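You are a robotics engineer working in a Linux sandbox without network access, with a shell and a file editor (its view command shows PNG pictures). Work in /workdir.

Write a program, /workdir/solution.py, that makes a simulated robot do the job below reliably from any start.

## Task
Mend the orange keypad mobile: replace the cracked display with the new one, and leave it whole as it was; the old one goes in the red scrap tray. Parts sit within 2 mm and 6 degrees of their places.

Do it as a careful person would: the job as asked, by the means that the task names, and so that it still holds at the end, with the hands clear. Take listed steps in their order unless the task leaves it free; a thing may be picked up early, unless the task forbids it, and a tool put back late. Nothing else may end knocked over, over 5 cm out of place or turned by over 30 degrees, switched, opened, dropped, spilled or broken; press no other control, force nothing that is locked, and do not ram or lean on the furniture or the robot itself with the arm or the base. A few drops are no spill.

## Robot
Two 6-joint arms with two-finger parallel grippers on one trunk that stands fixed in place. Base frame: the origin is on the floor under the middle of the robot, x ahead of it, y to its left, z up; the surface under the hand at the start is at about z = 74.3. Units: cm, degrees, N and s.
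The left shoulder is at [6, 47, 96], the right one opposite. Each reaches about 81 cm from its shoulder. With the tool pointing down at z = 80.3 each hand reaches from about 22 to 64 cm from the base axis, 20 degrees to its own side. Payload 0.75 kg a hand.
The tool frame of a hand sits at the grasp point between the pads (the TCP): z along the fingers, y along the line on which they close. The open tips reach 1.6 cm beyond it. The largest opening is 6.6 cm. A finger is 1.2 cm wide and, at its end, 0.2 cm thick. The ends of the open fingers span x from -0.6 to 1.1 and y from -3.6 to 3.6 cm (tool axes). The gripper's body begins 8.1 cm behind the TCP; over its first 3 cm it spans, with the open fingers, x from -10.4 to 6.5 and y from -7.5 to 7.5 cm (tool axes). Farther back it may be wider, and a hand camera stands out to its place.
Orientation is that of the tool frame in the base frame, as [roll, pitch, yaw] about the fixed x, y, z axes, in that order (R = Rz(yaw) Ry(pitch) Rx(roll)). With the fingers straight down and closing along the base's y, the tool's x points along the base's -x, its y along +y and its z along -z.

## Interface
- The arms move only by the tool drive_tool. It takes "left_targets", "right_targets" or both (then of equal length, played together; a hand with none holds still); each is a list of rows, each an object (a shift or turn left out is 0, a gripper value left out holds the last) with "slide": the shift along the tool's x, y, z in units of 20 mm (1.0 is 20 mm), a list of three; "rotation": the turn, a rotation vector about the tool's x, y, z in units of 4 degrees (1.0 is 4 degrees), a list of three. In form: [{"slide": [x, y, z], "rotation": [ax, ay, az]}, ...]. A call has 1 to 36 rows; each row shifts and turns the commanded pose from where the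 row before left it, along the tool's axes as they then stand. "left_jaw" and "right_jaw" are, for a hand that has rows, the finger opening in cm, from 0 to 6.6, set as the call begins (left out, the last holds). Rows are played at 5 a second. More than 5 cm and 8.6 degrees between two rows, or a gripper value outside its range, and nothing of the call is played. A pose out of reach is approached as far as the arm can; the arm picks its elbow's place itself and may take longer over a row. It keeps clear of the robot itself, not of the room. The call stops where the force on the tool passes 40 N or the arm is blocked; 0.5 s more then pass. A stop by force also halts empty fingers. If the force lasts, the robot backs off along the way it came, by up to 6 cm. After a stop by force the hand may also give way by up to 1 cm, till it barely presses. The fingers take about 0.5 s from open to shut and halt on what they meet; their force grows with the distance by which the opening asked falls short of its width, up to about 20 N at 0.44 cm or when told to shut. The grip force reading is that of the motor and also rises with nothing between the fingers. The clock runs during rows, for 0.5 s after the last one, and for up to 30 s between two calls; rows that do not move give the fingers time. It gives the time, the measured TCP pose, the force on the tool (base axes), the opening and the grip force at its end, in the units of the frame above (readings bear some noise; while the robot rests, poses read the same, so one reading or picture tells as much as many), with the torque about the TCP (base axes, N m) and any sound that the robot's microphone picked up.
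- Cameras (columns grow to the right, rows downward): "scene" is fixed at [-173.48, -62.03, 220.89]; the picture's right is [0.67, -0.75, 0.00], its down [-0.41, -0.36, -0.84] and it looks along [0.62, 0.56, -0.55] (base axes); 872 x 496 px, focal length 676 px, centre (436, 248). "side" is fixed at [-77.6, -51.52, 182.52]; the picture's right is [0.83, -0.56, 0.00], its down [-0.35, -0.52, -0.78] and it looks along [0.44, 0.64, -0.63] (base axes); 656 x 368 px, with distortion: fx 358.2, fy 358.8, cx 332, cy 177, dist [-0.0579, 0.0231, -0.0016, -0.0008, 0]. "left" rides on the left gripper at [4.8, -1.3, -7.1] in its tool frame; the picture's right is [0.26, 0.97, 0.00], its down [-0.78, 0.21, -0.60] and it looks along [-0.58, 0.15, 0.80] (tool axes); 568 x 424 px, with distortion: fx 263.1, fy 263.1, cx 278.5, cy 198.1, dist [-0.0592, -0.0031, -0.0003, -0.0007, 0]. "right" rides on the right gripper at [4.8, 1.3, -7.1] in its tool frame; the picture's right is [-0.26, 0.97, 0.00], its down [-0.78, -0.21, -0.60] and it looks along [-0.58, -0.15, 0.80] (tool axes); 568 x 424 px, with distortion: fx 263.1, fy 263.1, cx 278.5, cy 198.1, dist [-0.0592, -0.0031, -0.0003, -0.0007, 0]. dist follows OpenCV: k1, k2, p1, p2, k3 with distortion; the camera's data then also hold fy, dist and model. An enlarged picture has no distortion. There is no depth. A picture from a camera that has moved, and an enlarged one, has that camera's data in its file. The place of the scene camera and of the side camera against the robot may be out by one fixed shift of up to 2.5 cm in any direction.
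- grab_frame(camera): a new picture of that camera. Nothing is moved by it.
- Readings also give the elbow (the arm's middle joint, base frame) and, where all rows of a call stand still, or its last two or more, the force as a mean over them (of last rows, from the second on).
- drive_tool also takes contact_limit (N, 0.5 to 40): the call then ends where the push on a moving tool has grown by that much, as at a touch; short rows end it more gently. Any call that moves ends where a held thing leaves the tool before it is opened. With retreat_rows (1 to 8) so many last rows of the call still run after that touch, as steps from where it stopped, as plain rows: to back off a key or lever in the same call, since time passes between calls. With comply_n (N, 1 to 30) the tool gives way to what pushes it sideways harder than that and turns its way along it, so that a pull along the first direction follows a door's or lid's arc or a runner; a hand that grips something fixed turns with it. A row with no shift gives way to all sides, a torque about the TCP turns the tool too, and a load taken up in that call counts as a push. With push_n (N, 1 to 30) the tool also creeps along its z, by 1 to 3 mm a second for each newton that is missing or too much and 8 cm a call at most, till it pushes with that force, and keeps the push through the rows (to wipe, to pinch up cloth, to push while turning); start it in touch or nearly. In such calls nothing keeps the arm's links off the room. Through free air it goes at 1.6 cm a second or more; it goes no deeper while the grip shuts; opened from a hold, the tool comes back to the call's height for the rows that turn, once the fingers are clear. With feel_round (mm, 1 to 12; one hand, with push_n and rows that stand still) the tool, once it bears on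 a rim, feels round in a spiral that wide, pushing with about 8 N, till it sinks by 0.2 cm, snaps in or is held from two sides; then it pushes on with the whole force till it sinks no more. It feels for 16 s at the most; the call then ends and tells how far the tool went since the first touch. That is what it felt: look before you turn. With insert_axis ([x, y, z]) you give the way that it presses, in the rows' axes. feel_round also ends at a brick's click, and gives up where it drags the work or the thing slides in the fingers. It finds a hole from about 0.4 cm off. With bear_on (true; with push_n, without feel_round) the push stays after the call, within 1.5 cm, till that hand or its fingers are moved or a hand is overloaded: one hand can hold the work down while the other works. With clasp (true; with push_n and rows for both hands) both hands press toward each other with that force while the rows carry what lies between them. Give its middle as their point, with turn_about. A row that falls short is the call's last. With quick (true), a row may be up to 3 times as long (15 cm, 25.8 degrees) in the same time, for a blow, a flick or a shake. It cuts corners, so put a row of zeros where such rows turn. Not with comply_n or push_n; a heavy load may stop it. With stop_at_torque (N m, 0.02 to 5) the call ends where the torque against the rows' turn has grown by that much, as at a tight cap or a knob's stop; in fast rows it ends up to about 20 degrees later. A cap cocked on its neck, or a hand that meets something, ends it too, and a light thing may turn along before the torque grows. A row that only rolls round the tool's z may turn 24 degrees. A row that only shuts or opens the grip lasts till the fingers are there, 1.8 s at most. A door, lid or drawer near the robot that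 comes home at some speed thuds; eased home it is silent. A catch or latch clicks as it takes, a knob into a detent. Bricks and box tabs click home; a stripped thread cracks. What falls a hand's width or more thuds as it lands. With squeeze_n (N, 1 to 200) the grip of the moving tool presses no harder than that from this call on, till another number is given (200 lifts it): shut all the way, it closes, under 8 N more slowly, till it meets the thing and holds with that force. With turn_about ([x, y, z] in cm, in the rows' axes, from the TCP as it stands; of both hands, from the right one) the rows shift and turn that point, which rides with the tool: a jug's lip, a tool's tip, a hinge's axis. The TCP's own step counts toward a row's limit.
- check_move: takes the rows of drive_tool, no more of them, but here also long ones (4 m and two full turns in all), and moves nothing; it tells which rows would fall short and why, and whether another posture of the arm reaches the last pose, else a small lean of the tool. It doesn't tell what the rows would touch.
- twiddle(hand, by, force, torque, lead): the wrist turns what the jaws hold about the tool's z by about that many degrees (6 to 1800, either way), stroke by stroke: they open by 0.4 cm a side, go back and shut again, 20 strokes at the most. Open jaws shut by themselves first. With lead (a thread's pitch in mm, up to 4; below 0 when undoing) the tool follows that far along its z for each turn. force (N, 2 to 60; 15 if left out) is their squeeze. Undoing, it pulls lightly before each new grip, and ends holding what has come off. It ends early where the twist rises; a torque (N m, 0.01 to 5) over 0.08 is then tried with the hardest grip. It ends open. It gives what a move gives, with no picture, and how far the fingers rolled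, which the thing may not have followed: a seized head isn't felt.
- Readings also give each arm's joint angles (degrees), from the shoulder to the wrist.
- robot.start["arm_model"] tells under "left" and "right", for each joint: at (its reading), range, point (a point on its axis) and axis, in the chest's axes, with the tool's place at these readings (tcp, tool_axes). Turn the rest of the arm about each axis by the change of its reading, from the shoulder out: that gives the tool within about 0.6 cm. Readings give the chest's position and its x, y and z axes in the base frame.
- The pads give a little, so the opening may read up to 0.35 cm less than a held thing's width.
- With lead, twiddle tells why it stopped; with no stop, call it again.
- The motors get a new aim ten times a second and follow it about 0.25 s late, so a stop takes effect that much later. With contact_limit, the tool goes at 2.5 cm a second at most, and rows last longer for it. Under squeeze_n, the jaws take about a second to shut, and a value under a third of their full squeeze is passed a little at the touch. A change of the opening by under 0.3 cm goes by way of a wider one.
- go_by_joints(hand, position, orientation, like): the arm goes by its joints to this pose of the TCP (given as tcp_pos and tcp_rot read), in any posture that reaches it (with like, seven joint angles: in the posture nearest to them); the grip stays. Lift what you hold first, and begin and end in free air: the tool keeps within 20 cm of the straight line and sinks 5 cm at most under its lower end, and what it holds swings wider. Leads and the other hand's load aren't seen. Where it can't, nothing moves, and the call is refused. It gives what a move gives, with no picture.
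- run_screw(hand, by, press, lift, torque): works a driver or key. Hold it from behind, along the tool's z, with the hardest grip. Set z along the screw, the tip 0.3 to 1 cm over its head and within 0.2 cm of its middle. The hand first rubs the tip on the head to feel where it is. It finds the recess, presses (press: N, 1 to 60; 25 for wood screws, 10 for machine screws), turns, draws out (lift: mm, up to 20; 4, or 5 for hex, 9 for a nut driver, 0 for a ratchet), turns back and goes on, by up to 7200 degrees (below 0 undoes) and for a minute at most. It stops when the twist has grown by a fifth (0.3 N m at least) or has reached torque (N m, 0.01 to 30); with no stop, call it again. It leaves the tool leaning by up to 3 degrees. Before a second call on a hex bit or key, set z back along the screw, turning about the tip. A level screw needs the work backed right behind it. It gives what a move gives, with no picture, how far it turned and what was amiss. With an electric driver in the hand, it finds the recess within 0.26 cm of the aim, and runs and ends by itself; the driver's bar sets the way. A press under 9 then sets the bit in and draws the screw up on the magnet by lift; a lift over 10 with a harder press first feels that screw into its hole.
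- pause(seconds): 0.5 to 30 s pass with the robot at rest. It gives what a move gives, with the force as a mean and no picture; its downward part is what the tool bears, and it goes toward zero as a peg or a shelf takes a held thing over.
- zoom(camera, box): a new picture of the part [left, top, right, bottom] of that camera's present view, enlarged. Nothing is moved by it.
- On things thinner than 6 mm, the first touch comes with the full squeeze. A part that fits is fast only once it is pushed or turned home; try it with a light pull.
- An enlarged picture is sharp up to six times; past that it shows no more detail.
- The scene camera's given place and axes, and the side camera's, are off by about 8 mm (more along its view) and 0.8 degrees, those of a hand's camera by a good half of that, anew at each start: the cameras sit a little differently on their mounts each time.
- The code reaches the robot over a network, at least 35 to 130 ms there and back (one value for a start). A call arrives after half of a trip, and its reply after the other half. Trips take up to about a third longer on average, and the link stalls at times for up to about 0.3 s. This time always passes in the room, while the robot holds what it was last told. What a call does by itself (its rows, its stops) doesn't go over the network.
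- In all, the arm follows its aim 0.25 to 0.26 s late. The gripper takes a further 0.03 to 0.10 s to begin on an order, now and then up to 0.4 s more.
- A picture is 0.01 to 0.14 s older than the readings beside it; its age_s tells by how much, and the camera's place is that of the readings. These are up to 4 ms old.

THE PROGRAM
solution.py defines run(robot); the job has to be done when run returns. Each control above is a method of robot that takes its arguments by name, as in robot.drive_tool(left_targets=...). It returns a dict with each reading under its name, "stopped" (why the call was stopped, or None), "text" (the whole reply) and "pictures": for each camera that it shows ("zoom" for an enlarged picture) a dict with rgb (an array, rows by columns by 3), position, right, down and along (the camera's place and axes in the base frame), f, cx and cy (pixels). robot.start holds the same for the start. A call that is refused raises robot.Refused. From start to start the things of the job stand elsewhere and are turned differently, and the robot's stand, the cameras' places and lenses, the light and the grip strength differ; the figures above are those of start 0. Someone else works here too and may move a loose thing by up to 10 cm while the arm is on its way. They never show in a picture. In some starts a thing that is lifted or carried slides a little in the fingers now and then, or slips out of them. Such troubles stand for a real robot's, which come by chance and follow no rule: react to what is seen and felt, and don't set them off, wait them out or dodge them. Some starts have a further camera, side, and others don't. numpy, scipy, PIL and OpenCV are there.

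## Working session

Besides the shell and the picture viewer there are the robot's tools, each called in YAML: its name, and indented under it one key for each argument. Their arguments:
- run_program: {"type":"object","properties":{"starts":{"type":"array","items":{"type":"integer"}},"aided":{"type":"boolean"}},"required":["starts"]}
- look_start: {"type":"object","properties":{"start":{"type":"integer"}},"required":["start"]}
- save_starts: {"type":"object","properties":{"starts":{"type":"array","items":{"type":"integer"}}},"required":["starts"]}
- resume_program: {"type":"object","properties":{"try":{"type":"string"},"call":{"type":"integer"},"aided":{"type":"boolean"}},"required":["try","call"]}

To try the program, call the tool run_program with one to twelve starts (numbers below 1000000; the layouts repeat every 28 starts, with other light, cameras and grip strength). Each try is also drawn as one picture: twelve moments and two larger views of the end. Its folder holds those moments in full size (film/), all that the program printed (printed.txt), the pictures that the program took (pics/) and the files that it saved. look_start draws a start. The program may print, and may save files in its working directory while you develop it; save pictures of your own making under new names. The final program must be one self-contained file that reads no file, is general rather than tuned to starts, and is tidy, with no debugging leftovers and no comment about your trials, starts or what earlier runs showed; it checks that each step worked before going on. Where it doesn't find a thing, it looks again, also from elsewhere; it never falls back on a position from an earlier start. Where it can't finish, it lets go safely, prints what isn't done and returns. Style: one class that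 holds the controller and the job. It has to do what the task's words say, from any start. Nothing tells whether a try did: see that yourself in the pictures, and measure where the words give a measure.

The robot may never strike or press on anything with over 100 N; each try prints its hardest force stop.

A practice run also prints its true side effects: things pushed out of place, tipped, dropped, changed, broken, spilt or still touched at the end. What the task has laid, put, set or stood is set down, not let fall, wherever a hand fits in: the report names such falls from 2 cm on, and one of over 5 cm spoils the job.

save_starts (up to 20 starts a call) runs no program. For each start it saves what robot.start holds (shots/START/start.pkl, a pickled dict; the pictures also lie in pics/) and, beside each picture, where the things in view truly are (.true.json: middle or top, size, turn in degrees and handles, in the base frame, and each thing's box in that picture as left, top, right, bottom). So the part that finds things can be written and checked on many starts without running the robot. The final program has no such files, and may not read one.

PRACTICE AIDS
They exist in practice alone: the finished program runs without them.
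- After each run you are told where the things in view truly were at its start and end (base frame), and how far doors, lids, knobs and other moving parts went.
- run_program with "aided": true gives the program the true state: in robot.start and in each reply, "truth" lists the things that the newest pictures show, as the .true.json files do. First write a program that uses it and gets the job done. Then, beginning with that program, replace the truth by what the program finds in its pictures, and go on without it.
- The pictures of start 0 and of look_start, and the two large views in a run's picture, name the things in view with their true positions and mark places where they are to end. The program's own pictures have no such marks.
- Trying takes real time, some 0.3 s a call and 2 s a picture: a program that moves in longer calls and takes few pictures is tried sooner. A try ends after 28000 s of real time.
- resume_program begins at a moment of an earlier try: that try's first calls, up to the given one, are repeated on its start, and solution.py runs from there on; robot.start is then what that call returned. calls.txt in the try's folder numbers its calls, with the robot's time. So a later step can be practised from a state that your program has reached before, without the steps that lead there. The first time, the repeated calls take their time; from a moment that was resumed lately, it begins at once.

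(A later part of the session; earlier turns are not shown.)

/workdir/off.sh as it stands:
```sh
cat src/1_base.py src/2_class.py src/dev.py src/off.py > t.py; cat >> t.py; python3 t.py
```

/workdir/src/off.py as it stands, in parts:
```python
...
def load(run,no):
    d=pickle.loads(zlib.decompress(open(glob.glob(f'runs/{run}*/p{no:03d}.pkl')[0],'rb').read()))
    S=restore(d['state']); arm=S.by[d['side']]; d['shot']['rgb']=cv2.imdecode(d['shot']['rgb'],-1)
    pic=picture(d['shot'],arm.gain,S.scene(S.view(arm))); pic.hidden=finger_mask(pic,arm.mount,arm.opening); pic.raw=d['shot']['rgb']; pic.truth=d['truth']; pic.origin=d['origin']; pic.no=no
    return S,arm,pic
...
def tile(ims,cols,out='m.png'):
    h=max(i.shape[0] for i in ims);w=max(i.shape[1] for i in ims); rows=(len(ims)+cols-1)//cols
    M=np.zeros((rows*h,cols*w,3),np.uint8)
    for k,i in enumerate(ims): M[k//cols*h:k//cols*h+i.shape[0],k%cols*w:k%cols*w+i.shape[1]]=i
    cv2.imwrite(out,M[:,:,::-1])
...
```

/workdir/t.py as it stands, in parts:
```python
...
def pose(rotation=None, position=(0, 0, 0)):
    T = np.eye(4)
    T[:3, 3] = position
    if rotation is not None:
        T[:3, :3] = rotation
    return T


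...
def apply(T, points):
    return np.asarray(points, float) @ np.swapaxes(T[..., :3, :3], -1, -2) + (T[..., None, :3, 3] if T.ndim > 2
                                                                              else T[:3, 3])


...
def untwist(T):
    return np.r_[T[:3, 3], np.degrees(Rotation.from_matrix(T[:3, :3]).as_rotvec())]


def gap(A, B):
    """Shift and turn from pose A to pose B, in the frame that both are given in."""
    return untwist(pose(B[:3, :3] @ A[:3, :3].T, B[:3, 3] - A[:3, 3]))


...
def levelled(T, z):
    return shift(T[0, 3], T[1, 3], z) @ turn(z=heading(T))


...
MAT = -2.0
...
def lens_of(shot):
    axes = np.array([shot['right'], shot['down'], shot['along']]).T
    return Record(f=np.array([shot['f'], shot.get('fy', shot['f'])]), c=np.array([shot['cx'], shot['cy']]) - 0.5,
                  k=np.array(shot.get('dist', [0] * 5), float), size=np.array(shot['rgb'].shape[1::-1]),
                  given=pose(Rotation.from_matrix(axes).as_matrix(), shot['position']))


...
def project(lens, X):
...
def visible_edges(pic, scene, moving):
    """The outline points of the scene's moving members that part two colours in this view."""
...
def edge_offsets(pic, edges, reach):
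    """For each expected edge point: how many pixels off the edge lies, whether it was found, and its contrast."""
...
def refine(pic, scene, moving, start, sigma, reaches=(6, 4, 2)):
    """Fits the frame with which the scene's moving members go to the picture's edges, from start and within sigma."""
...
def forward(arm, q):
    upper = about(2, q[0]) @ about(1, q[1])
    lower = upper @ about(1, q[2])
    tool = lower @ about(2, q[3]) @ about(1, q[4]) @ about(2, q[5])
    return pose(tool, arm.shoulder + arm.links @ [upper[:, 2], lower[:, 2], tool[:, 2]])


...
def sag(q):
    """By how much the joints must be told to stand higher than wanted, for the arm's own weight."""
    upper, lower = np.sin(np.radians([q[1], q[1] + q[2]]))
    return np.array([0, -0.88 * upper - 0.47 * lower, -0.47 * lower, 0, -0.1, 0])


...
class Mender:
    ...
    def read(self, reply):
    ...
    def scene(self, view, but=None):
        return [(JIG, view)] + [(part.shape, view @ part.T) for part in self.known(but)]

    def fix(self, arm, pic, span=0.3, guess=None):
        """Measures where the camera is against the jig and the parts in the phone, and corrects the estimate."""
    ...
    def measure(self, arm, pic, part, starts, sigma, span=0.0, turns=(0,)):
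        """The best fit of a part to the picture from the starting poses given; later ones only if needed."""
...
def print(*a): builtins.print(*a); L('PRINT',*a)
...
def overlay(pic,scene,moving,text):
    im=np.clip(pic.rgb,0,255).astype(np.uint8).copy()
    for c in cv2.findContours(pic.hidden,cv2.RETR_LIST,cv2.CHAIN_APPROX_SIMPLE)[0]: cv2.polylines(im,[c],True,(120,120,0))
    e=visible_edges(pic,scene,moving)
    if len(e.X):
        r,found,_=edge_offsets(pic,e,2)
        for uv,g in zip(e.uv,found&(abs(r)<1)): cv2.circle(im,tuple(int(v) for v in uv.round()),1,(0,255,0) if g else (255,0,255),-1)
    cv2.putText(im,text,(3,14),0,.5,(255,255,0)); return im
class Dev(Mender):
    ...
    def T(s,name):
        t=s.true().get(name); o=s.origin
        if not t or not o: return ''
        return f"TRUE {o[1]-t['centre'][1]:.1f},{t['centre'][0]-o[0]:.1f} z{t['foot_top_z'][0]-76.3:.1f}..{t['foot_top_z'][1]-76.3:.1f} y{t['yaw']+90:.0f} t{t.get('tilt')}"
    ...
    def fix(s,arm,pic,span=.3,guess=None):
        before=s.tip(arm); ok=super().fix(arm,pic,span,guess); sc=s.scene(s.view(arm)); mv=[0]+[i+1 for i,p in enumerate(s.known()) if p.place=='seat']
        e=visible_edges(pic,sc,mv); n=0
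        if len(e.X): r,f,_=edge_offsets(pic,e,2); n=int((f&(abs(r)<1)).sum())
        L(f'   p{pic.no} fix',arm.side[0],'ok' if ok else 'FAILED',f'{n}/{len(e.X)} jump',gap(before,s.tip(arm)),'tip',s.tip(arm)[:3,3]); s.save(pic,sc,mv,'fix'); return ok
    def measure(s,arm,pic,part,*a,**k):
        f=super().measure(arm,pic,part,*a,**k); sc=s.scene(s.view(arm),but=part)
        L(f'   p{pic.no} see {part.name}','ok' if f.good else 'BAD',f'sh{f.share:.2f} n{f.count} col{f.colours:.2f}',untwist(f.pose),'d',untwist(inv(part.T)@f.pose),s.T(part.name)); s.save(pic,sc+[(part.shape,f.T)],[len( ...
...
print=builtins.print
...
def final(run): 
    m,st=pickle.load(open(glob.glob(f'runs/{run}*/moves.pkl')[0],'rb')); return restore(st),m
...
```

View /workdir/m.png

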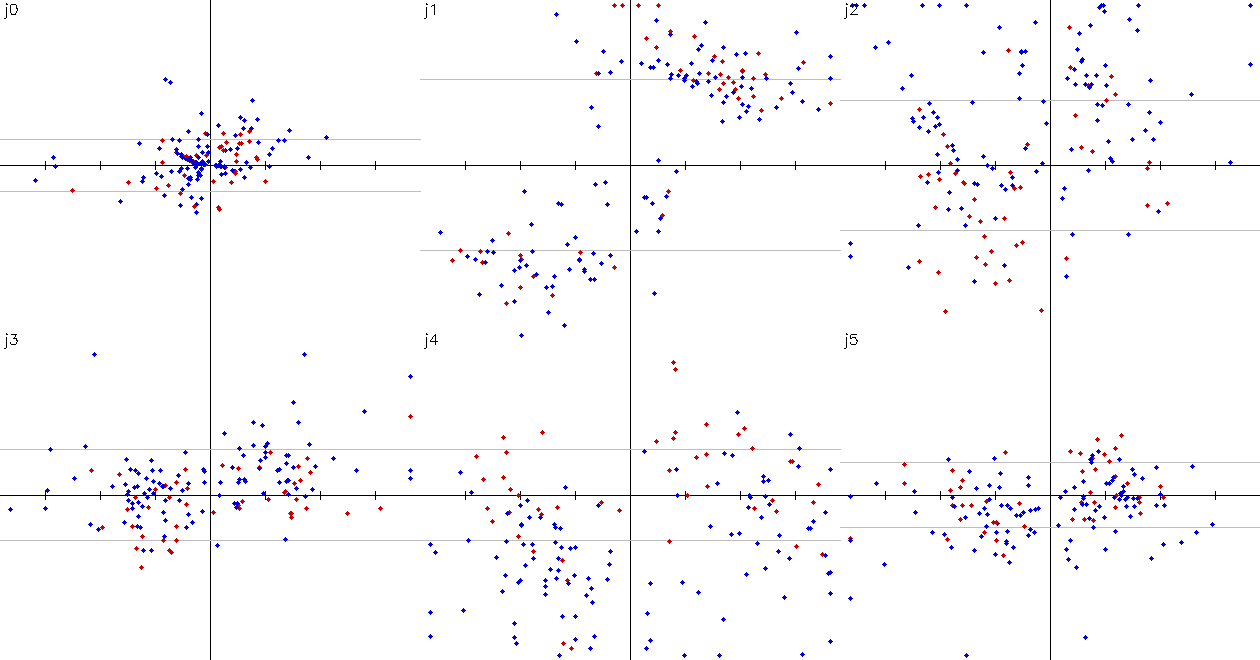

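```bash
cd /workdir && sh off.sh <<'E'
S,m=final('025')
for i,(side,step,held,q0,qt,q,qc,e) in enumerate(m):
    if step<=.5 and side=='right' and i<190: print(i,step,int(held),q[:5].round(0),'want',(qt-q0)[:5],'did',(q-q0)[:5],'res',(qc-q-sag(q))[:5])
E
```

```text
35 0.5 0 [47. 67. 39. 12. 63.] want [-0.74 -0.19  2.22  1.2  -1.7 ] did [-0.66  0.    2.7   1.27 -2.06] res [-0.28 -0.74  0.02  0.28  0.02]
36 0.5 0 [47. 67. 39. 12. 64.] want [-0.08 -0.19 -0.48 -0.07  0.37] did [-0.01 -0.21 -0.64 -0.43  0.63] res [-0.3  -1.05 -0.34  0.06  0.09]
37 0.5 0 [47. 68. 39. 13. 63.] want [-0.06  0.78  0.45  0.47 -1.29] did [-0.03  1.05  0.06  0.51 -0.98] res [-0.11  0.68  0.89  0.3  -0.66]
38 0.3 1 [47. 68. 37. 12. 65.] want [ 0.   -0.9  -0.39 -0.12  1.27] did [ 0.01 -0.5  -1.58 -0.3   1.48] res [-0.01 -1.35  0.69  0.04  0.14]
40 0.5 1 [42. 57. 67. 16. 47.] want [-0.09  2.04  0.73  1.62 -3.23] did [-0.04  2.19  0.82  1.78 -3.14] res [-0.1   0.81  0.4   0.19 -0.44]
41 0.3 1 [42. 57. 67. 16. 46.] want [-0.06  0.72 -0.11  0.06 -0.91] did [-0.01  0.39  0.04 -0.   -0.77] res [-0.11  1.28 -0.53  0.18 -0.49]
42 0.5 0 [42. 55. 67. 15. 48.] want [ 0.   -2.25 -0.05 -0.56  2.22] did [-0.05 -2.18  0.01 -1.28  2.35] res [ 0.05 -1.02 -0.26  0.37  0.22]
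44 0.5 0 [45. 64. 46. 13. 60.] want [-0.13  0.58  0.03  0.17 -1.03] did [-0.24  0.77  0.12  0.51 -1.24] res [-0.06  0.77 -0.04  0.01 -0.14]
45 0.5 0 [45. 64. 46. 13. 59.] want [ 0.1   0.62  0.14 -0.21 -0.81] did [-0.    0.6   0.19 -0.5  -0.78] res [ 0.24  0.98  0.35 -0.07 -0.38]
46 0.5 0 [46. 64. 46. 13. 59.] want [ 0.11  0.03 -0.05  0.28 -0.03] did [ 0.29 -0.08 -0.17  0.26 -0.08] res [ 0.08  0.43 -0.19  0.37 -0.08]
47 0.5 0 [46. 64. 47. 14. 58.] want [-0.18  0.11  0.12  0.02  0.05] did [-0.07 -0.24  0.98  0.47 -0.97] res [-0.31  1.37 -0.36 -0.34  1.26]
48 0.5 0 [46. 64. 46. 13. 59.] want [-0.11  0.35 -0.86 -0.45  1.02] did [-0.02  0.13 -0.46 -0.37  0.95] res [-0.37  1.45 -0.89 -0.43  0.63]
49 0.3 1 [46. 64. 45. 12. 61.] want [ 0.   -0.99 -0.29 -0.16  1.25] did [ 0.1  -0.57 -1.09 -0.52  2.09] res [-0.1  -1.36  0.3   0.2  -0.49]
51 0.5 1 [39. 75. 29. 10. 69.] want [ 0.66  2.46 -3.5  -1.79  2.38] did [ 0.8   2.33 -3.3  -2.18  2.37] res [ 0.06  1.07 -0.7   0.03  0.36]
52 0.3 1 [39. 76. 29. 11. 68.] want [-0.14  0.85 -0.19  0.43 -0.72] did [-0.06  1.15 -0.78  0.48 -0.99] res [-0.19  0.65  0.15  0.3  -0.08]
53 0.5 0 [39. 74. 28. 11. 70.] want [-0.   -1.86 -0.19 -0.14  2.02] did [-0.04 -1.72 -1.05 -0.27  2.63] res [ 0.04 -1.09  0.37  0.01 -0.26]
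76 0.5 0 [47. 69. 38. 12. 62.] want [-0.07  0.77  0.4  -0.32 -1.62] did [-0.08  1.13  0.09 -0.43 -1.48] res [-0.05  0.59  0.81 -0.24 -0.48]
77 0.5 0 [47. 69. 39. 13. 61.] want [ 0.01  0.46  0.47  0.22 -1.1 ] did [-0.07  0.39  0.51  0.38 -0.9 ] res [ 0.08  1.01  0.46  0.19 -0.54]
78 0.3 1 [47. 68. 37. 12. 64.] want [ 0.   -0.98 -0.24 -0.13  1.2 ] did [ 0.05 -0.72 -1.   -0.46  1.86] res [-0.05 -1.21  0.31  0.19 -0.31]
81 0.5 1 [37. 39. 95. 20. 38.] want [0.08 0.04 0.02 0.79 0.03] did [ 0.06 -0.12  0.04  0.93  0.19] res [ 0.23  0.64  0.12  0.22 -0.  ]
82 0.5 1 [37. 43. 95. 22. 34.] want [-0.13  3.75  0.27  2.26 -3.76] did [-0.04  3.74  0.3   1.97 -3.73] res [-0.15  0.96  0.05  0.64 -0.38]
83 0.3 1 [37. 44. 95. 22. 34.] want [-0.09  1.07 -0.05  0.86 -1.  ] did [-0.12  0.72  0.02  0.65 -0.59] res [-0.05  1.3  -0.18  0.56 -0.76]
84 0.5 0 [37. 41. 95. 20. 37.] want [ 0.   -2.77 -0.07 -1.4   2.66] did [-0.07 -2.97 -0.12 -2.1   3.14] res [ 0.07 -0.75 -0.16  0.35 -0.14]
86 0.5 0 [37. 69. 41.  3. 70.] want [-0.06  1.45  0.22 -0.1  -2.16] did [-0.07  1.76 -0.08 -0.16 -2.16] res [-0.03  0.64  0.51 -0.04 -0.35]
87 0.5 0 [37. 70. 41.  3. 69.] want [ 0.01  0.56  0.37  0.08 -0.94] did [-0.    0.99  0.18  0.04 -0.58] res [ 0.02  0.53  0.69  0.21 -0.71]
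88 0.5 0 [37. 69. 41.  3. 69.] want [ 0.01 -0.42  0.19  0.04 -0.36] did [-0.01 -0.1   0.11  0.1  -0.43] res [ 0.06 -1.27  0.69  0.12 -0.49]
89 0.5 0 [37. 69. 41.  3. 69.] want [ 0.02 -0.32  0.07 -0.06  0.07] did [-0.   -0.3   0.23 -0.18  0.18] res [ 0.1  -1.16  0.46 -0.14  0.2 ]
90 0.5 0 [37. 69. 41.  3. 69.] want [ 0.03 -0.02 -0.16  0.12 -0.11] did [ 0.14  0.02 -0.24  0.21 -0.03] res [-0.02 -0.36 -0.41  0.26 -0.43]
91 0.3 1 [37. 68. 41.  3. 70.] want [ 0.   -1.06 -0.1  -0.02  1.16] did [ 0.01 -0.89 -0.32  0.06  1.52] res [-0.01 -1.12 -0.   -0.1  -0.01]
93 0.5 1 [48. 70. 36. 11. 64.] want [ 0.07  0.95 -0.07 -0.46 -0.74] did [ 0.04  1.03 -0.2  -0.6  -0.45] res [ 0.12  0.87 -0.16 -0.21 -0.64]
94 0.5 1 [48. 70. 36. 11. 63.] want [ 0.03 -0.08  0.13  0.14 -0.29] did [ 0.11 -0.03 -0.08  0.02 -0.46] res [ 0.02 -1.    0.7   0.47 -0.36]
95 0.5 1 [48. 70. 36. 11. 64.] want [-0.08 -0.05  0.2   0.12  0.16] did [-0.01  0.07 -0.05  0.26  1.13] res [-0.26 -0.74  0.87  0.29 -0.61]
96 0.5 1 [48. 70. 36. 10. 63.] want [-0.07 -0.12  0.25 -0.14 -0.96] did [-0.03 -0.07  0.26 -0.42 -0.93] res [-0.25 -1.1   0.77 -0.06 -0.38]
97 0.2 1 [48. 70. 36. 11. 63.] want [-0.04  0.28  0.08  0.32 -0.44] did [-0.01  0.07 -0.    0.28 -0.38] res [-0.08  1.16  0.32  0.4  -0.41]
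98 0.2 1 [48. 70. 36. 11. 63.] want [-0.03  0.24  0.09  0.05 -0.09] did [-0.01  0.2   0.32  0.07 -0.35] res [-0.06  0.99  0.03  0.09  0.06]
99 0.2 1 [48. 71. 35. 11. 63.] want [-0.02  0.38 -0.16  0.02 -0.14] did [ 0.02  0.55 -0.71 -0.08  0.23] res [-0.07  0.77  0.04  0.15 -0.68]
100 0.2 1 [48. 71. 35. 11. 63.] want [-0.04  0.01  0.58  0.12 -0.59] did [-0.01  0.07 -0.02  0.09 -0.11] res [-0.08  0.05  1.1   0.3  -0.83]
101 0.2 1 [48. 71. 35. 11. 63.] want [-0.03 -0.04  0.6   0.03 -0.5 ] did [-0.04  0.11 -0.58  0.01  0.67] res [-0.02 -0.35  1.68  0.1  -1.52]
102 0.5 0 [48. 70. 33. 11. 66.] want [-0.   -1.69 -0.58 -0.18  2.24] did [ 0.   -1.69 -1.02 -0.32  2.12] res [-0.   -0.96 -0.06 -0.02  0.46]
104 0.5 0 [65. 60. 59. 10. 48.] want [-0.29  2.22 -0.17  0.56 -1.74] did [-0.37  2.46 -0.47  0.86 -1.35] res [-0.1   0.71 -0.14  0.04 -0.75]
105 0.5 0 [65. 61. 59.  9. 47.] want [ 0.08  0.74  0.29 -0.17 -1.36] did [ 0.06  0.89  0.05 -0.6  -1.04] res [ 0.12  0.8   0.74  0.08 -0.68]
106 0.5 0 [65. 61. 59. 10. 46.] want [ 0.02 -0.15  0.24  0.43 -0.33] did [-0.12 -0.11  0.26  0.57 -0.25] res [ 0.2  -0.99  0.61  0.21 -0.62]
107 0.5 0 [65. 61. 59. 10. 46.] want [ 0.14 -0.04 -0.03 -0.14 -0.07] did [ 0.1  -0.04 -0.11 -0.17 -0.03] res [ 0.34 -0.44 -0.1  -0.32 -0.53]
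108 0.3 1 [65. 60. 59. 10. 48.] want [ 0.   -1.19 -0.   -0.17  1.18] did [ 0.   -1.01 -0.02 -0.16  1.61] res [-0.   -1.13 -0.05 -0.2  -0.07]
110 0.5 1 [49. 73. 27. 11. 69.] want [ 0.44  1.39 -1.95 -0.94  0.84] did [ 0.45  1.1  -1.66 -1.02  1.19] res [ 0.19  1.24 -0.79 -0.27 -0.  ]
111 0.5 1 [49. 74. 26. 11. 69.] want [-0.01  0.29 -0.29  0.08 -0.35] did [-0.01  0.72 -1.21  0.07 -0.29] res [-0.03  0.7   0.25  0.36 -0.41]
112 0.5 1 [48. 74. 26. 11. 69.] want [-0.   -0.43  0.93  0.01 -0.06] did [-0.02  0.05  0.24 -0.04  0.39] res [-0.   -1.42  1.18  0.09 -0.75]
113 0.5 1 [48. 74. 27. 11. 69.] want [ 0.01 -0.48  0.68  0.05 -0.45] did [ 0.01 -0.47  0.83 -0.05 -0.43] res [ 0.03 -1.24  0.65  0.33 -0.58]
114 0.2 1 [49. 74. 27. 11. 68.] want [ 0.    0.31  0.01  0.13 -0.48] did [ 0.02  0.26 -0.    0.21 -0.66] res [-0.01  1.    0.01  0.21 -0.18]
115 0.2 1 [48. 75. 26. 11. 69.] want [-0.01  0.23  0.08 -0.06 -0.07] did [-0.02  0.7  -1.01 -0.04  0.73] res [-0.02  0.48  1.35 -0.15 -0.96]
116 0.2 1 [48. 74. 26. 11. 69.] want [ 0.   -0.33  1.15 -0.01 -1.  ] did [-0.03 -0.21  0.53 -0.2  -0.24] res [ 0.03 -1.06  1.12  0.19 -1.11]
117 0.5 0 [48. 74. 23. 10. 74.] want [ 0.   -1.44 -1.   -0.14  2.41] did [-0.09 -0.35 -3.08 -0.57  3.88] res [ 0.09 -2.03  1.58  0.27 -1.12]
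132 0.5 0 [39. 73. 34. 14. 65.] want [ 0.09  2.08  0.6   0.   -2.84] did [ 0.02  2.12  0.76  0.01 -2.3 ] res [ 0.11  0.91  0.27 -0.   -0.89]
133 0.5 0 [39. 73. 33. 13. 64.] want [ 0.07 -0.04 -0.16 -0.   -0.54] did [ 0.29  0.08 -0.76 -0.29 -0.53] res [-0.01 -0.59  0.11  0.27 -0.57]
134 0.5 0 [39. 73. 34. 14. 63.] want [-0.22  0.78  0.58  0.38 -0.87] did [-0.17  0.57  0.89  0.49 -0.98] res [-0.23  1.16  0.2   0.24 -0.24]
135 0.3 1 [39. 72. 34. 13. 65.] want [ 0.   -1.1   0.02 -0.12  1.05] did [-0.   -0.99 -0.5  -0.42  1.83] res [ 0.   -1.06  0.48  0.16 -0.43]
137 0.5 1 [46. 65. 43. 12. 63.] want [ 0.02  1.07 -1.39 -1.06  0.82] did [ 0.07  1.05 -1.43 -1.18  0.87] res [-0.04  0.97 -0.47 -0.23  0.31]
138 0.2 1 [46. 65. 43. 12. 62.] want [-0.06  0.25  0.11  0.15 -0.35] did [-0.03  0.24  0.28  0.4  -0.45] res [-0.1   0.96  0.18  0.1  -0.25]
139 0.2 1 [46. 66. 43. 12. 62.] want [-0.03  0.33 -0.07 -0.2  -0.3 ] did [ 0.01  0.37 -0.27 -0.56 -0.25] res [-0.07  0.91 -0.02  0.01 -0.4 ]
140 0.2 1 [45. 66. 43. 13. 62.] want [-0.04  0.19  0.26  0.39 -0.34] did [-0.21  0.01  0.14  0.75 -0.47] res [ 0.13  1.13  0.62 -0.01 -0.23]
141 0.2 1 [46. 66. 43. 12. 62.] want [ 0.18  0.19  0.12 -0.36  0.11] did [ 0.09 -0.01 -0.   -0.28  0.02] res [ 0.28  1.15  0.49 -0.42  0.33]
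142 0.2 1 [46. 66. 43. 12. 62.] want [ 0.08  0.2   0.12 -0.07  0.09] did [-0.01  0.15 -0.36 -0.02  0.54] res [ 0.2   1.    0.87 -0.21 -0.24]
143 0.5 0 [45. 65. 40. 12. 66.] want [ 0.   -1.67 -0.7  -0.22  2.33] did [-0.01 -1.11 -1.53 -0.47  3.15] res [ 0.01 -1.51  0.33  0.06 -0.47]
144 0.5 0 [45. 65. 39. 11. 68.] want [ 0.   -0.39 -0.23 -0.05  0.61] did [-0.02 -0.17 -1.2  -0.27  1.33] res [ 0.02 -1.16  0.47  0.11 -0.38]
153 0.5 0 [49. 73. 22.  2. 86.] want [-0.   -0.26 -0.45 -0.    0.71] did [-0.02 -0.92 -0.17  0.06  0.74] res [ 0.02 -0.29 -0.77 -0.06  0.32]
155 0.5 0 [46. 67. 24. 11. 78.] want [-0.   -0.13 -0.71 -0.04  0.82] did [-0.02 -0.42 -2.15 -0.08  1.96] res [ 0.02 -0.43  0.94 -0.04 -0.79]
157 0.5 0 [46. 68. 21. 11. 79.] want [ 0.   -0.04 -0.87 -0.04  0.9 ] did [-0.04 -0.05 -1.24 -0.18  1.42] res [ 0.04 -0.19 -0.13  0.06 -0.18]
170 0.5 0 [49. 70. 31.  2. 73.] want [-2.43  2.82 -0.34  6.85 -1.85] did [-2.5   2.3   0.02  7.01 -2.37] res [-0.12  1.47 -0.86  0.19  0.17]
171 0.5 0 [49. 71. 31.  2. 72.] want [ 0.08  1.21  0.04 -0.15 -0.56] did [-0.    0.93  0.51  0.01 -0.87] res [ 0.14  1.22 -0.53 -0.39 -0.04]
172 0.3 1 [49. 70. 30.  2. 75.] want [ 0.   -0.8  -0.55 -0.01  1.35] did [-0.02 -0.79 -0.59  0.05  1.59] res [ 0.02 -0.96 -0.46 -0.07  0.11]
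174 0.5 1 [51. 63. 53. 16. 75.] want [-0.31  1.56 -0.55  0.85 -0.31] did [-0.38  1.55 -0.83  0.81 -0.4 ] res [-0.13  0.96 -0.21  0.39 -0.26]
175 0.3 1 [51. 64. 53. 16. 74.] want [ 0.07  0.81  0.27  0.1  -0.66] did [-0.01  0.43  0.57  0.24 -0.84] res [ 0.14  1.33  0.2   0.01 -0.18]
176 0.5 0 [51. 62. 53. 16. 77.] want [-0.   -2.08 -0.07 -0.16  2.07] did [-0.02 -1.98 -0.37 -0.05  2.68] res [ 0.02 -1.05  0.06 -0.25 -0.26]
178 0.5 0 [51. 47. 86. 29. 33.] want [-1.77  0.95  5.   13.64 -7.56] did [-2.03  1.02  4.73 13.08 -7.01] res [ 0.06  0.87  0.77  0.91 -0.9 ]
179 0.5 0 [52. 49. 86. 30. 32.] want [ 0.26  1.12  0.22  1.47 -1.55] did [ 0.33  1.22  0.13  0.74 -1.28] res [ 0.13  0.85  0.6   1.08 -0.62]
180 0.5 0 [51. 48. 87. 30. 32.] want [-0.07 -0.1   0.1   0.73 -0.27] did [-0.41 -0.25  0.19  0.58 -0.14] res [ 0.16 -0.81  0.47  0.71 -0.64]
181 0.5 0 [52. 49. 86. 30. 32.] want [ 0.34  0.14 -0.09  0.15 -0.13] did [ 0.19  0.14 -0.44  0.16 -0.04] res [ 0.35  0.96 -0.15  0.55 -0.65]
182 0.5 0 [52. 49. 86. 29. 32.] want [ 0.15  0.01  0.35 -0.01 -0.09] did [ 0.08  0.18 -0.21 -1.11  0.03] res [ 0.37 -0.07  1.06  1.08 -0.68]
183 0.3 1 [52. 47. 86. 27. 34.] want [ 0.   -1.45  0.05 -1.04  1.24] did [-0.01 -1.56 -0.05 -1.51  1.48] res [ 0.01 -0.84  0.13  0.13  0.11]
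185 0.5 1 [46. 64. 46. 13. 60.] want [ 0.38  0.49  0.23 -0.37 -0.9 ] did [ 0.39  0.51  0.11 -0.78 -0.59] res [ 0.19  0.92  0.62  0.06 -0.65]
186 0.5 1 [46. 64. 46. 13. 60.] want [-0.01 -0.03  0.12  0.41 -0.3 ] did [-0.01  0.02  0.03  0.23 -0.12] res [-0.03 -0.36  0.66  0.53 -0.72]
187 0.2 1 [46. 64. 46. 13. 60.] want [-0.    0.24  0.17  0.23 -0.54] did [0.   0.32 0.05 0.25 0.02] res [-0.01  0.87  0.62  0.33 -0.92]
188 0.2 1 [46. 64. 46. 13. 59.] want [-0.01  0.24  0.2   0.03 -0.96] did [-0.02  0.25 -0.06 -0.   -0.37] res [ 0.    0.94  0.77  0.09 -0.93]
189 0.2 1 [46. 64. 46. 13. 59.] want [ 0.01  0.18  0.31  0.06 -0.81] did [-0.    0.04 -0.07 -0.    0.02] res [ 0.03  1.08  0.87  0.2  -1.18]
```

```bash
cd /workdir && sh off.sh <<'E'
R={'left':[],'right':[]}
for no in range(1,140):
    try: d=pickle.loads(zlib.decompress(open(glob.glob(f'runs/025*/p{no:03d}.pkl')[0],'rb').read()))
    except Exception: break
    a=[a for a in d['state']['arms'] if a['side']==d['side']][0]
    R[d['side']].append((np.r_[a['q'],np.array(a['angles'])[[0,1,3,4,5,6]]],a,d['shot']))
for side in R:
    X=np.array([r[0] for r in R[side]]); _,i=np.unique(X,axis=0,return_index=True); X=X[np.sort(i)]; D=X[:,:6]-X[:,6:]; D=(D+90)%180-90; m=np.median(D,0)
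    print(side,len(X),'zero',m,'std',D.std(0))
    for x,d in list(zip(X,D-m))[:26]: print(x[:6].round(0),d)
    arm=Record(**R[side][0][1]); E=np.array([gap(forward(arm,x[6:]+np.median(X[:,:6]-X[:,6:],0)),forward(arm,x[:6])) for x in X]); print('pose diff std',E.std(0))
    C=np.array([untwist(inv(a['reading'])@lens_of(s).given) for _,a,s in R[side]]); print('cam in reading frame std',C.std(0))
print(R['left'][0][1]['angles'],R['left'][0][2]['position'],R['left'][0][2]['right'], R['left'][0][1]['reading'])
E
```

```text
left 28 zero [-72.09  11.2  -11.18 -24.02   0.04 -70.73] std [69.31  0.04  0.05 14.74  0.06 52.39]
[ -38.   42.   63.  -27.   59. -117.] [ -3.36  -0.07   0.01 -30.11   0.02  17.44]
[ -38.   42.   63.  -27.   59. -117.] [ -3.32  -0.08   0.   -29.79   0.05  17.5 ]
[ -44.   61.   40.  -10.   70. -131.] [-16.7    0.05  -0.1    3.89   0.04 -10.56]
[ -49.   30.   81.  -10.   60. -134.] [153.29   0.01   0.04   3.88  -0.09 -16.52]
[ -26.   50.   52.  -28.   69. -107.] [ 20.08   0.09  -0.03 -31.    -0.02  36.45]
[ -44.   59.   53.  -12.   60. -128.] [-15.53   0.03   0.     0.82  -0.04  -4.36]
[ -44.   60.   52.  -11.   59. -127.] [-15.49  -0.05  -0.02   1.69  -0.04  -3.63]
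[ -50.   50.   79.  -14.   42. -129.] [152.5   -0.05  -0.03  -3.22   0.06  -6.41]
[ -50.   50.   78.  -13.   43. -129.] [152.7    0.05  -0.08  -2.49   0.01  -7.09]
[ -41.   55.   61.  -13.   56. -124.] [-10.47  -0.06   0.02  -1.93  -0.05   3.13]
[ -42.   56.   60.  -12.   56. -124.] [-10.98   0.     0.06  -0.7    0.     2.82]
[ -57.   67.   45.  -10.   56. -141.] [139.08   0.01  -0.08   4.89   0.1  149.73]
[ -56.   67.   43.   -9.   58. -141.] [139.29   0.    -0.02   5.87   0.04 148.22]
[ -44.   59.   55.  -12.   58. -127.] [-15.3    0.01  -0.    -0.13  -0.13  -3.15]
[ -44.   60.   53.  -11.   58. -127.] [-15.78  -0.     0.     1.16  -0.08  -4.06]
[ -34.   71.   35.  -12.   67. -119.] [ 3.73  0.02  0.05 -0.55 -0.06 12.49]
[ -34.   71.   34.  -12.   68. -120.] [ 3.32 -0.    0.02 -0.17 -0.   11.29]
[ -45.   61.   50.  -11.   60. -129.] [-17.36  -0.06   0.04   1.27  -0.13  -6.94]
[ -45.   61.   51.  -12.   59. -129.] [-16.96  -0.01   0.05   0.89  -0.06  -6.72]
[ -57.   43.   94.  -15.   33. -134.] [138.74  -0.     0.02  -5.58   0.04 -16.79]
[ -57.   42.   93.  -12.   35. -137.] [138.28  -0.04  -0.01   0.3   -0.   157.22]
[ -34.   69.   37.  -13.   68. -119.] [ 3.42 -0.05  0.1  -1.65 -0.03 13.15]
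[ -34.   72.   35.  -12.   67. -119.] [ 3.53  0.01 -0.04 -0.42  0.06 12.72]
[ -44.   61.   52.  -11.   60. -128.] [-15.69   0.04  -0.03   1.36   0.05  -4.77]
[ -44.   63.   51.  -12.   59. -127.] [-15.24   0.02  -0.09   0.13   0.01  -2.82]
[ -44.   61.   50.  -11.   62. -128.] [-15.31   0.05  -0.13   1.48   0.06  -4.52]
pose diff std [10.31  9.27  0.81  8.53  5.26  3.41]
cam in reading frame std [0.02 0.02 0.03 0.05 0.03 0.04]
right 59 zero [  0.02  11.25 -11.28  -0.04   0.05   0.08] std [0.03 0.07 0.11 0.05 0.09 0.06]
[  60.   58.   34.  -27.   74. -115.] [ 0.01  0.05 -0.02  0.13  0.07 -0.14]
[  60.   58.   34.  -27.   73. -115.] [ 0.01 -0.06  0.18  0.06 -0.1  -0.1 ]
[  61.   64.   40.  -28.   63. -111.] [ 0.02 -0.    0.    0.14 -0.08 -0.12]
[ 41.  51.  46. -11.  92. -50.] [-0.05 -0.02  0.06  0.05 -0.11 -0.04]
[ 55.  32.  79.  -9.  81. -36.] [-0.01  0.02  0.09  0.06 -0.01 -0.06]
[ 65.  54.  40.  -6.  99. -28.] [ 0.04  0.05 -0.07  0.04 -0.02 -0.07]
[ 48.  67.  37.  11.  65. 131.] [-0.02 -0.03  0.05 -0.07  0.03  0.09]
[ 47.  68.  37.  12.  65. 130.] [-0.02  0.01  0.01 -0.08  0.01  0.03]
[ 42.  55.  66.  15.  50. 122.] [ 0.01 -0.03  0.    0.11 -0.02 -0.09]
[ 42.  55.  67.  15.  48. 121.] [-0.05 -0.04  0.08 -0.05 -0.1  -0.01]
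[ 46.  63.  46.  13.  61. 128.] [-0.04  0.01 -0.09 -0.01  0.04 -0.02]
[ 46.  64.  45.  12.  61. 128.] [ 0.01  0.07 -0.02 -0.03  0.01  0.01]
[ 39.  72.  33.  13.  66. 122.] [ 0.01 -0.02 -0.04  0.05  0.05 -0.01]
[ 39.  74.  28.  11.  70. 124.] [ 0.    0.16 -0.31 -0.01  0.18 -0.02]
[ 47.  68.  38.  13.  64. 130.] [ 0.05  0.03 -0.02 -0.04  0.02  0.11]
[ 47.  68.  37.  12.  64. 130.] [-0.01  0.1  -0.11 -0.01  0.06 -0.03]
[ 37.  39.  94.  19.  38. 113.] [ 0.    0.01  0.05 -0.02  0.04 -0.05]
[ 37.  39.  95.  20.  38. 111.] [ 0.06 -0.11  0.09  0.01 -0.07  0.03]
[ 37.  41.  95.  20.  37. 111.] [-0.01 -0.03 -0.03 -0.03  0.06  0.04]
[ 37.  67.  41.   3.  72. 123.] [ 0.05 -0.1   0.22 -0.06 -0.12  0.05]
[ 37.  68.  41.   3.  70. 123.] [-0.01 -0.09  0.11  0.01 -0.06 -0.04]
[ 48.  69.  36.  11.  64. 132.] [-0.04 -0.03 -0.03 -0.01 -0.01 -0.07]
[ 48.  71.  35.  11.  63. 132.] [ 0.02  0.01 -0.05  0.    0.14  0.06]
[ 48.  70.  33.  11.  66. 132.] [-0.04  0.05 -0.07 -0.03 -0.01  0.  ]
[ 65.  58.  59.   9.  49. 148.] [ 0.04 -0.04  0.04  0.   -0.06  0.09]
[ 65.  60.  59.  10.  48. 147.] [ 0.03  0.03  0.05 -0.01 -0.04  0.08]
pose diff std [0.03 0.03 0.04 0.06 0.06 0.06]
cam in reading frame std [0.04 0.05 0.04 0.06 0.11 0.06]
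[37.7, 30.7, 0.0, 74.2, 27.1, 58.8, 116.6] [ 46.42   6.21 102.18] [-0.97 -0.22  0.12] [[-0.   -1.    0.   45.12]
 [-0.87  0.   -0.49  6.88]
 [ 0.49 -0.   -0.87 93.72]
 [ 0.    0.    0.    1.  ]]
```

```bash
cd /workdir && cat >> src/off.py <<'E'
def residuals(pic,S,arm,part,T):
    """mean outward residual (cm) of each solid's edges, by side, with xy/yaw refitted at the known height"""
    view=S.view(arm); others=S.scene(view,but=part); k=len(others)
    f=refine(pic,others+[(part.shape,view@T)],[k],view@T,(.2,.2,.001,.01,.01,2),(6,4,2)); sc=others+[(part.shape,f.T)]
    e=visible_edges(pic,sc,[k]); r,found,_=edge_offsets(pic,e,5); P=apply(inv(f.T),e.X); sh=part.shape
    i=norm(P[:,None]-sh.points[None],axis=2).argmin(1); out=np.cross(sh.directions[i],[0,0,1.])
    px=((project(pic,e.X+1e-3*out@f.T[:3,:3].T)-e.uv)*e.normal).sum(1)*1e3; d=r/px; res={}
    for o in np.unique(sh.owners[i]):
        for name,v in (('+x',(1,0,0)),('-x',(-1,0,0)),('+y',(0,1,0)),('-y',(0,-1,0))):
            m=(sh.owners[i]==o)&(out@np.array(v)>.7)&found
            if m.sum()>1: res[f'{o}{name}']=round(float(np.median(d[m])),3)
    return res,overlay(pic,sc,[k],str(pic.no))
E
sh off.sh <<'E'
ims=[]
for run,no,name in (('025',32,'camera'),('024',33,'camera'),('025',36,'camera'),('025',71,'camera'),('024',37,'camera'),('025',31,'speaker'),('024',32,'speaker'),('024',28,'speaker'),('025',21,'battery'),('024',21,'battery'),('025',25,'battery')):
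    S,arm,pic=load(run,no); p=S.parts[name]
    ok=S.fix(arm,pic); T=p.seat if p.place=='seat' else levelled(p.T,MAT)
    r,im=residuals(pic,S,arm,p,T); ims.append(im); f=S.measure(arm,pic,p,[T],(.2,.2,.5,.01,.01,2))
    print(run,no,name,ok,'dz %.2f'%(f.pose[2,3]-T[2,3]),r)
tile(ims,4)
E
```

```text
025 32 camera True dz -0.32 {'0+x': -0.051, '0-y': -0.043, '1+x': -0.008, '1-x': -0.017, '1+y': -0.018, '1-y': -0.006, '2+x': -0.009, '2-x': -0.001, '2+y': -0.012, '2-y': -0.006}
024 33 camera True dz -0.36 {'0+x': 0.044, '0-y': -0.053, '1+x': -0.016, '1-x': -0.012, '1+y': -0.008, '1-y': -0.018, '2+x': -0.001, '2-x': 0.003, '2+y': -0.001, '2-y': -0.016}
025 36 camera False dz -0.24 {'0+x': -0.027, '0-y': -0.038, '1+x': -0.002, '1-x': -0.013, '1+y': -0.008, '1-y': -0.009, '2+x': -0.002, '2-x': -0.002, '2+y': -0.002, '2-y': -0.005}
025 71 camera False dz -0.31 {'0+x': -0.024, '0-y': -0.035, '1+x': -0.005, '1-x': -0.015, '1+y': -0.01, '1-y': -0.006, '2+x': -0.001, '2-x': -0.002, '2+y': -0.007, '2-y': -0.005}
024 37 camera False dz -0.30 {'0+x': -0.026, '0-y': -0.042, '1+x': -0.005, '1-x': -0.012, '1+y': -0.007, '1-y': -0.009, '2+x': -0.003, '2-x': -0.002, '2+y': -0.006, '2-y': 0.007}
025 31 speaker False dz -0.00 {'0+x': 0.002, '0+y': -0.013, '0-y': -0.008, '1+x': 0.003, '1-x': -0.009, '1+y': 0.0, '1-y': 0.006, '2+x': -0.0, '2-x': 0.007, '2+y': 0.006, '2-y': 0.003}
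024 32 speaker False dz -0.04 {'0+x': 0.001, '0+y': 0.0, '0-y': -0.011, '1+x': -0.0, '1-x': -0.013, '1+y': -0.005, '1-y': 0.0, '2+x': 0.0, '2-x': 0.005, '2+y': 0.004, '2-y': 0.003}
024 28 speaker True dz -0.04 {'0+x': -0.012, '0+y': -0.03, '0-y': -0.016, '1+x': 0.005, '1-x': -0.007, '1+y': -0.005, '1-y': 0.006, '2+x': -0.002, '2-x': 0.009, '2+y': 0.006, '2-y': 0.001}
025 21 battery True dz 0.02 {'0+x': -0.05, '0-x': 0.015, '0+y': -0.0, '0-y': 0.001, '1+x': -0.003, '1-x': -0.011, '1+y': -0.002, '1-y': -0.01}
024 21 battery True dz 0.01 {'0+x': -0.048, '0-x': 0.015, '0+y': -0.002, '0-y': 0.001, '1+x': -0.002, '1-x': -0.006, '1+y': -0.0, '1-y': -0.008}
025 25 battery False dz -0.01 {'0+x': -0.059, '0-x': -0.002, '0+y': -0.0, '0-y': -0.0, '1+x': -0.003, '1-x': -0.003, '1+y': -0.003, '1-y': -0.013}
```

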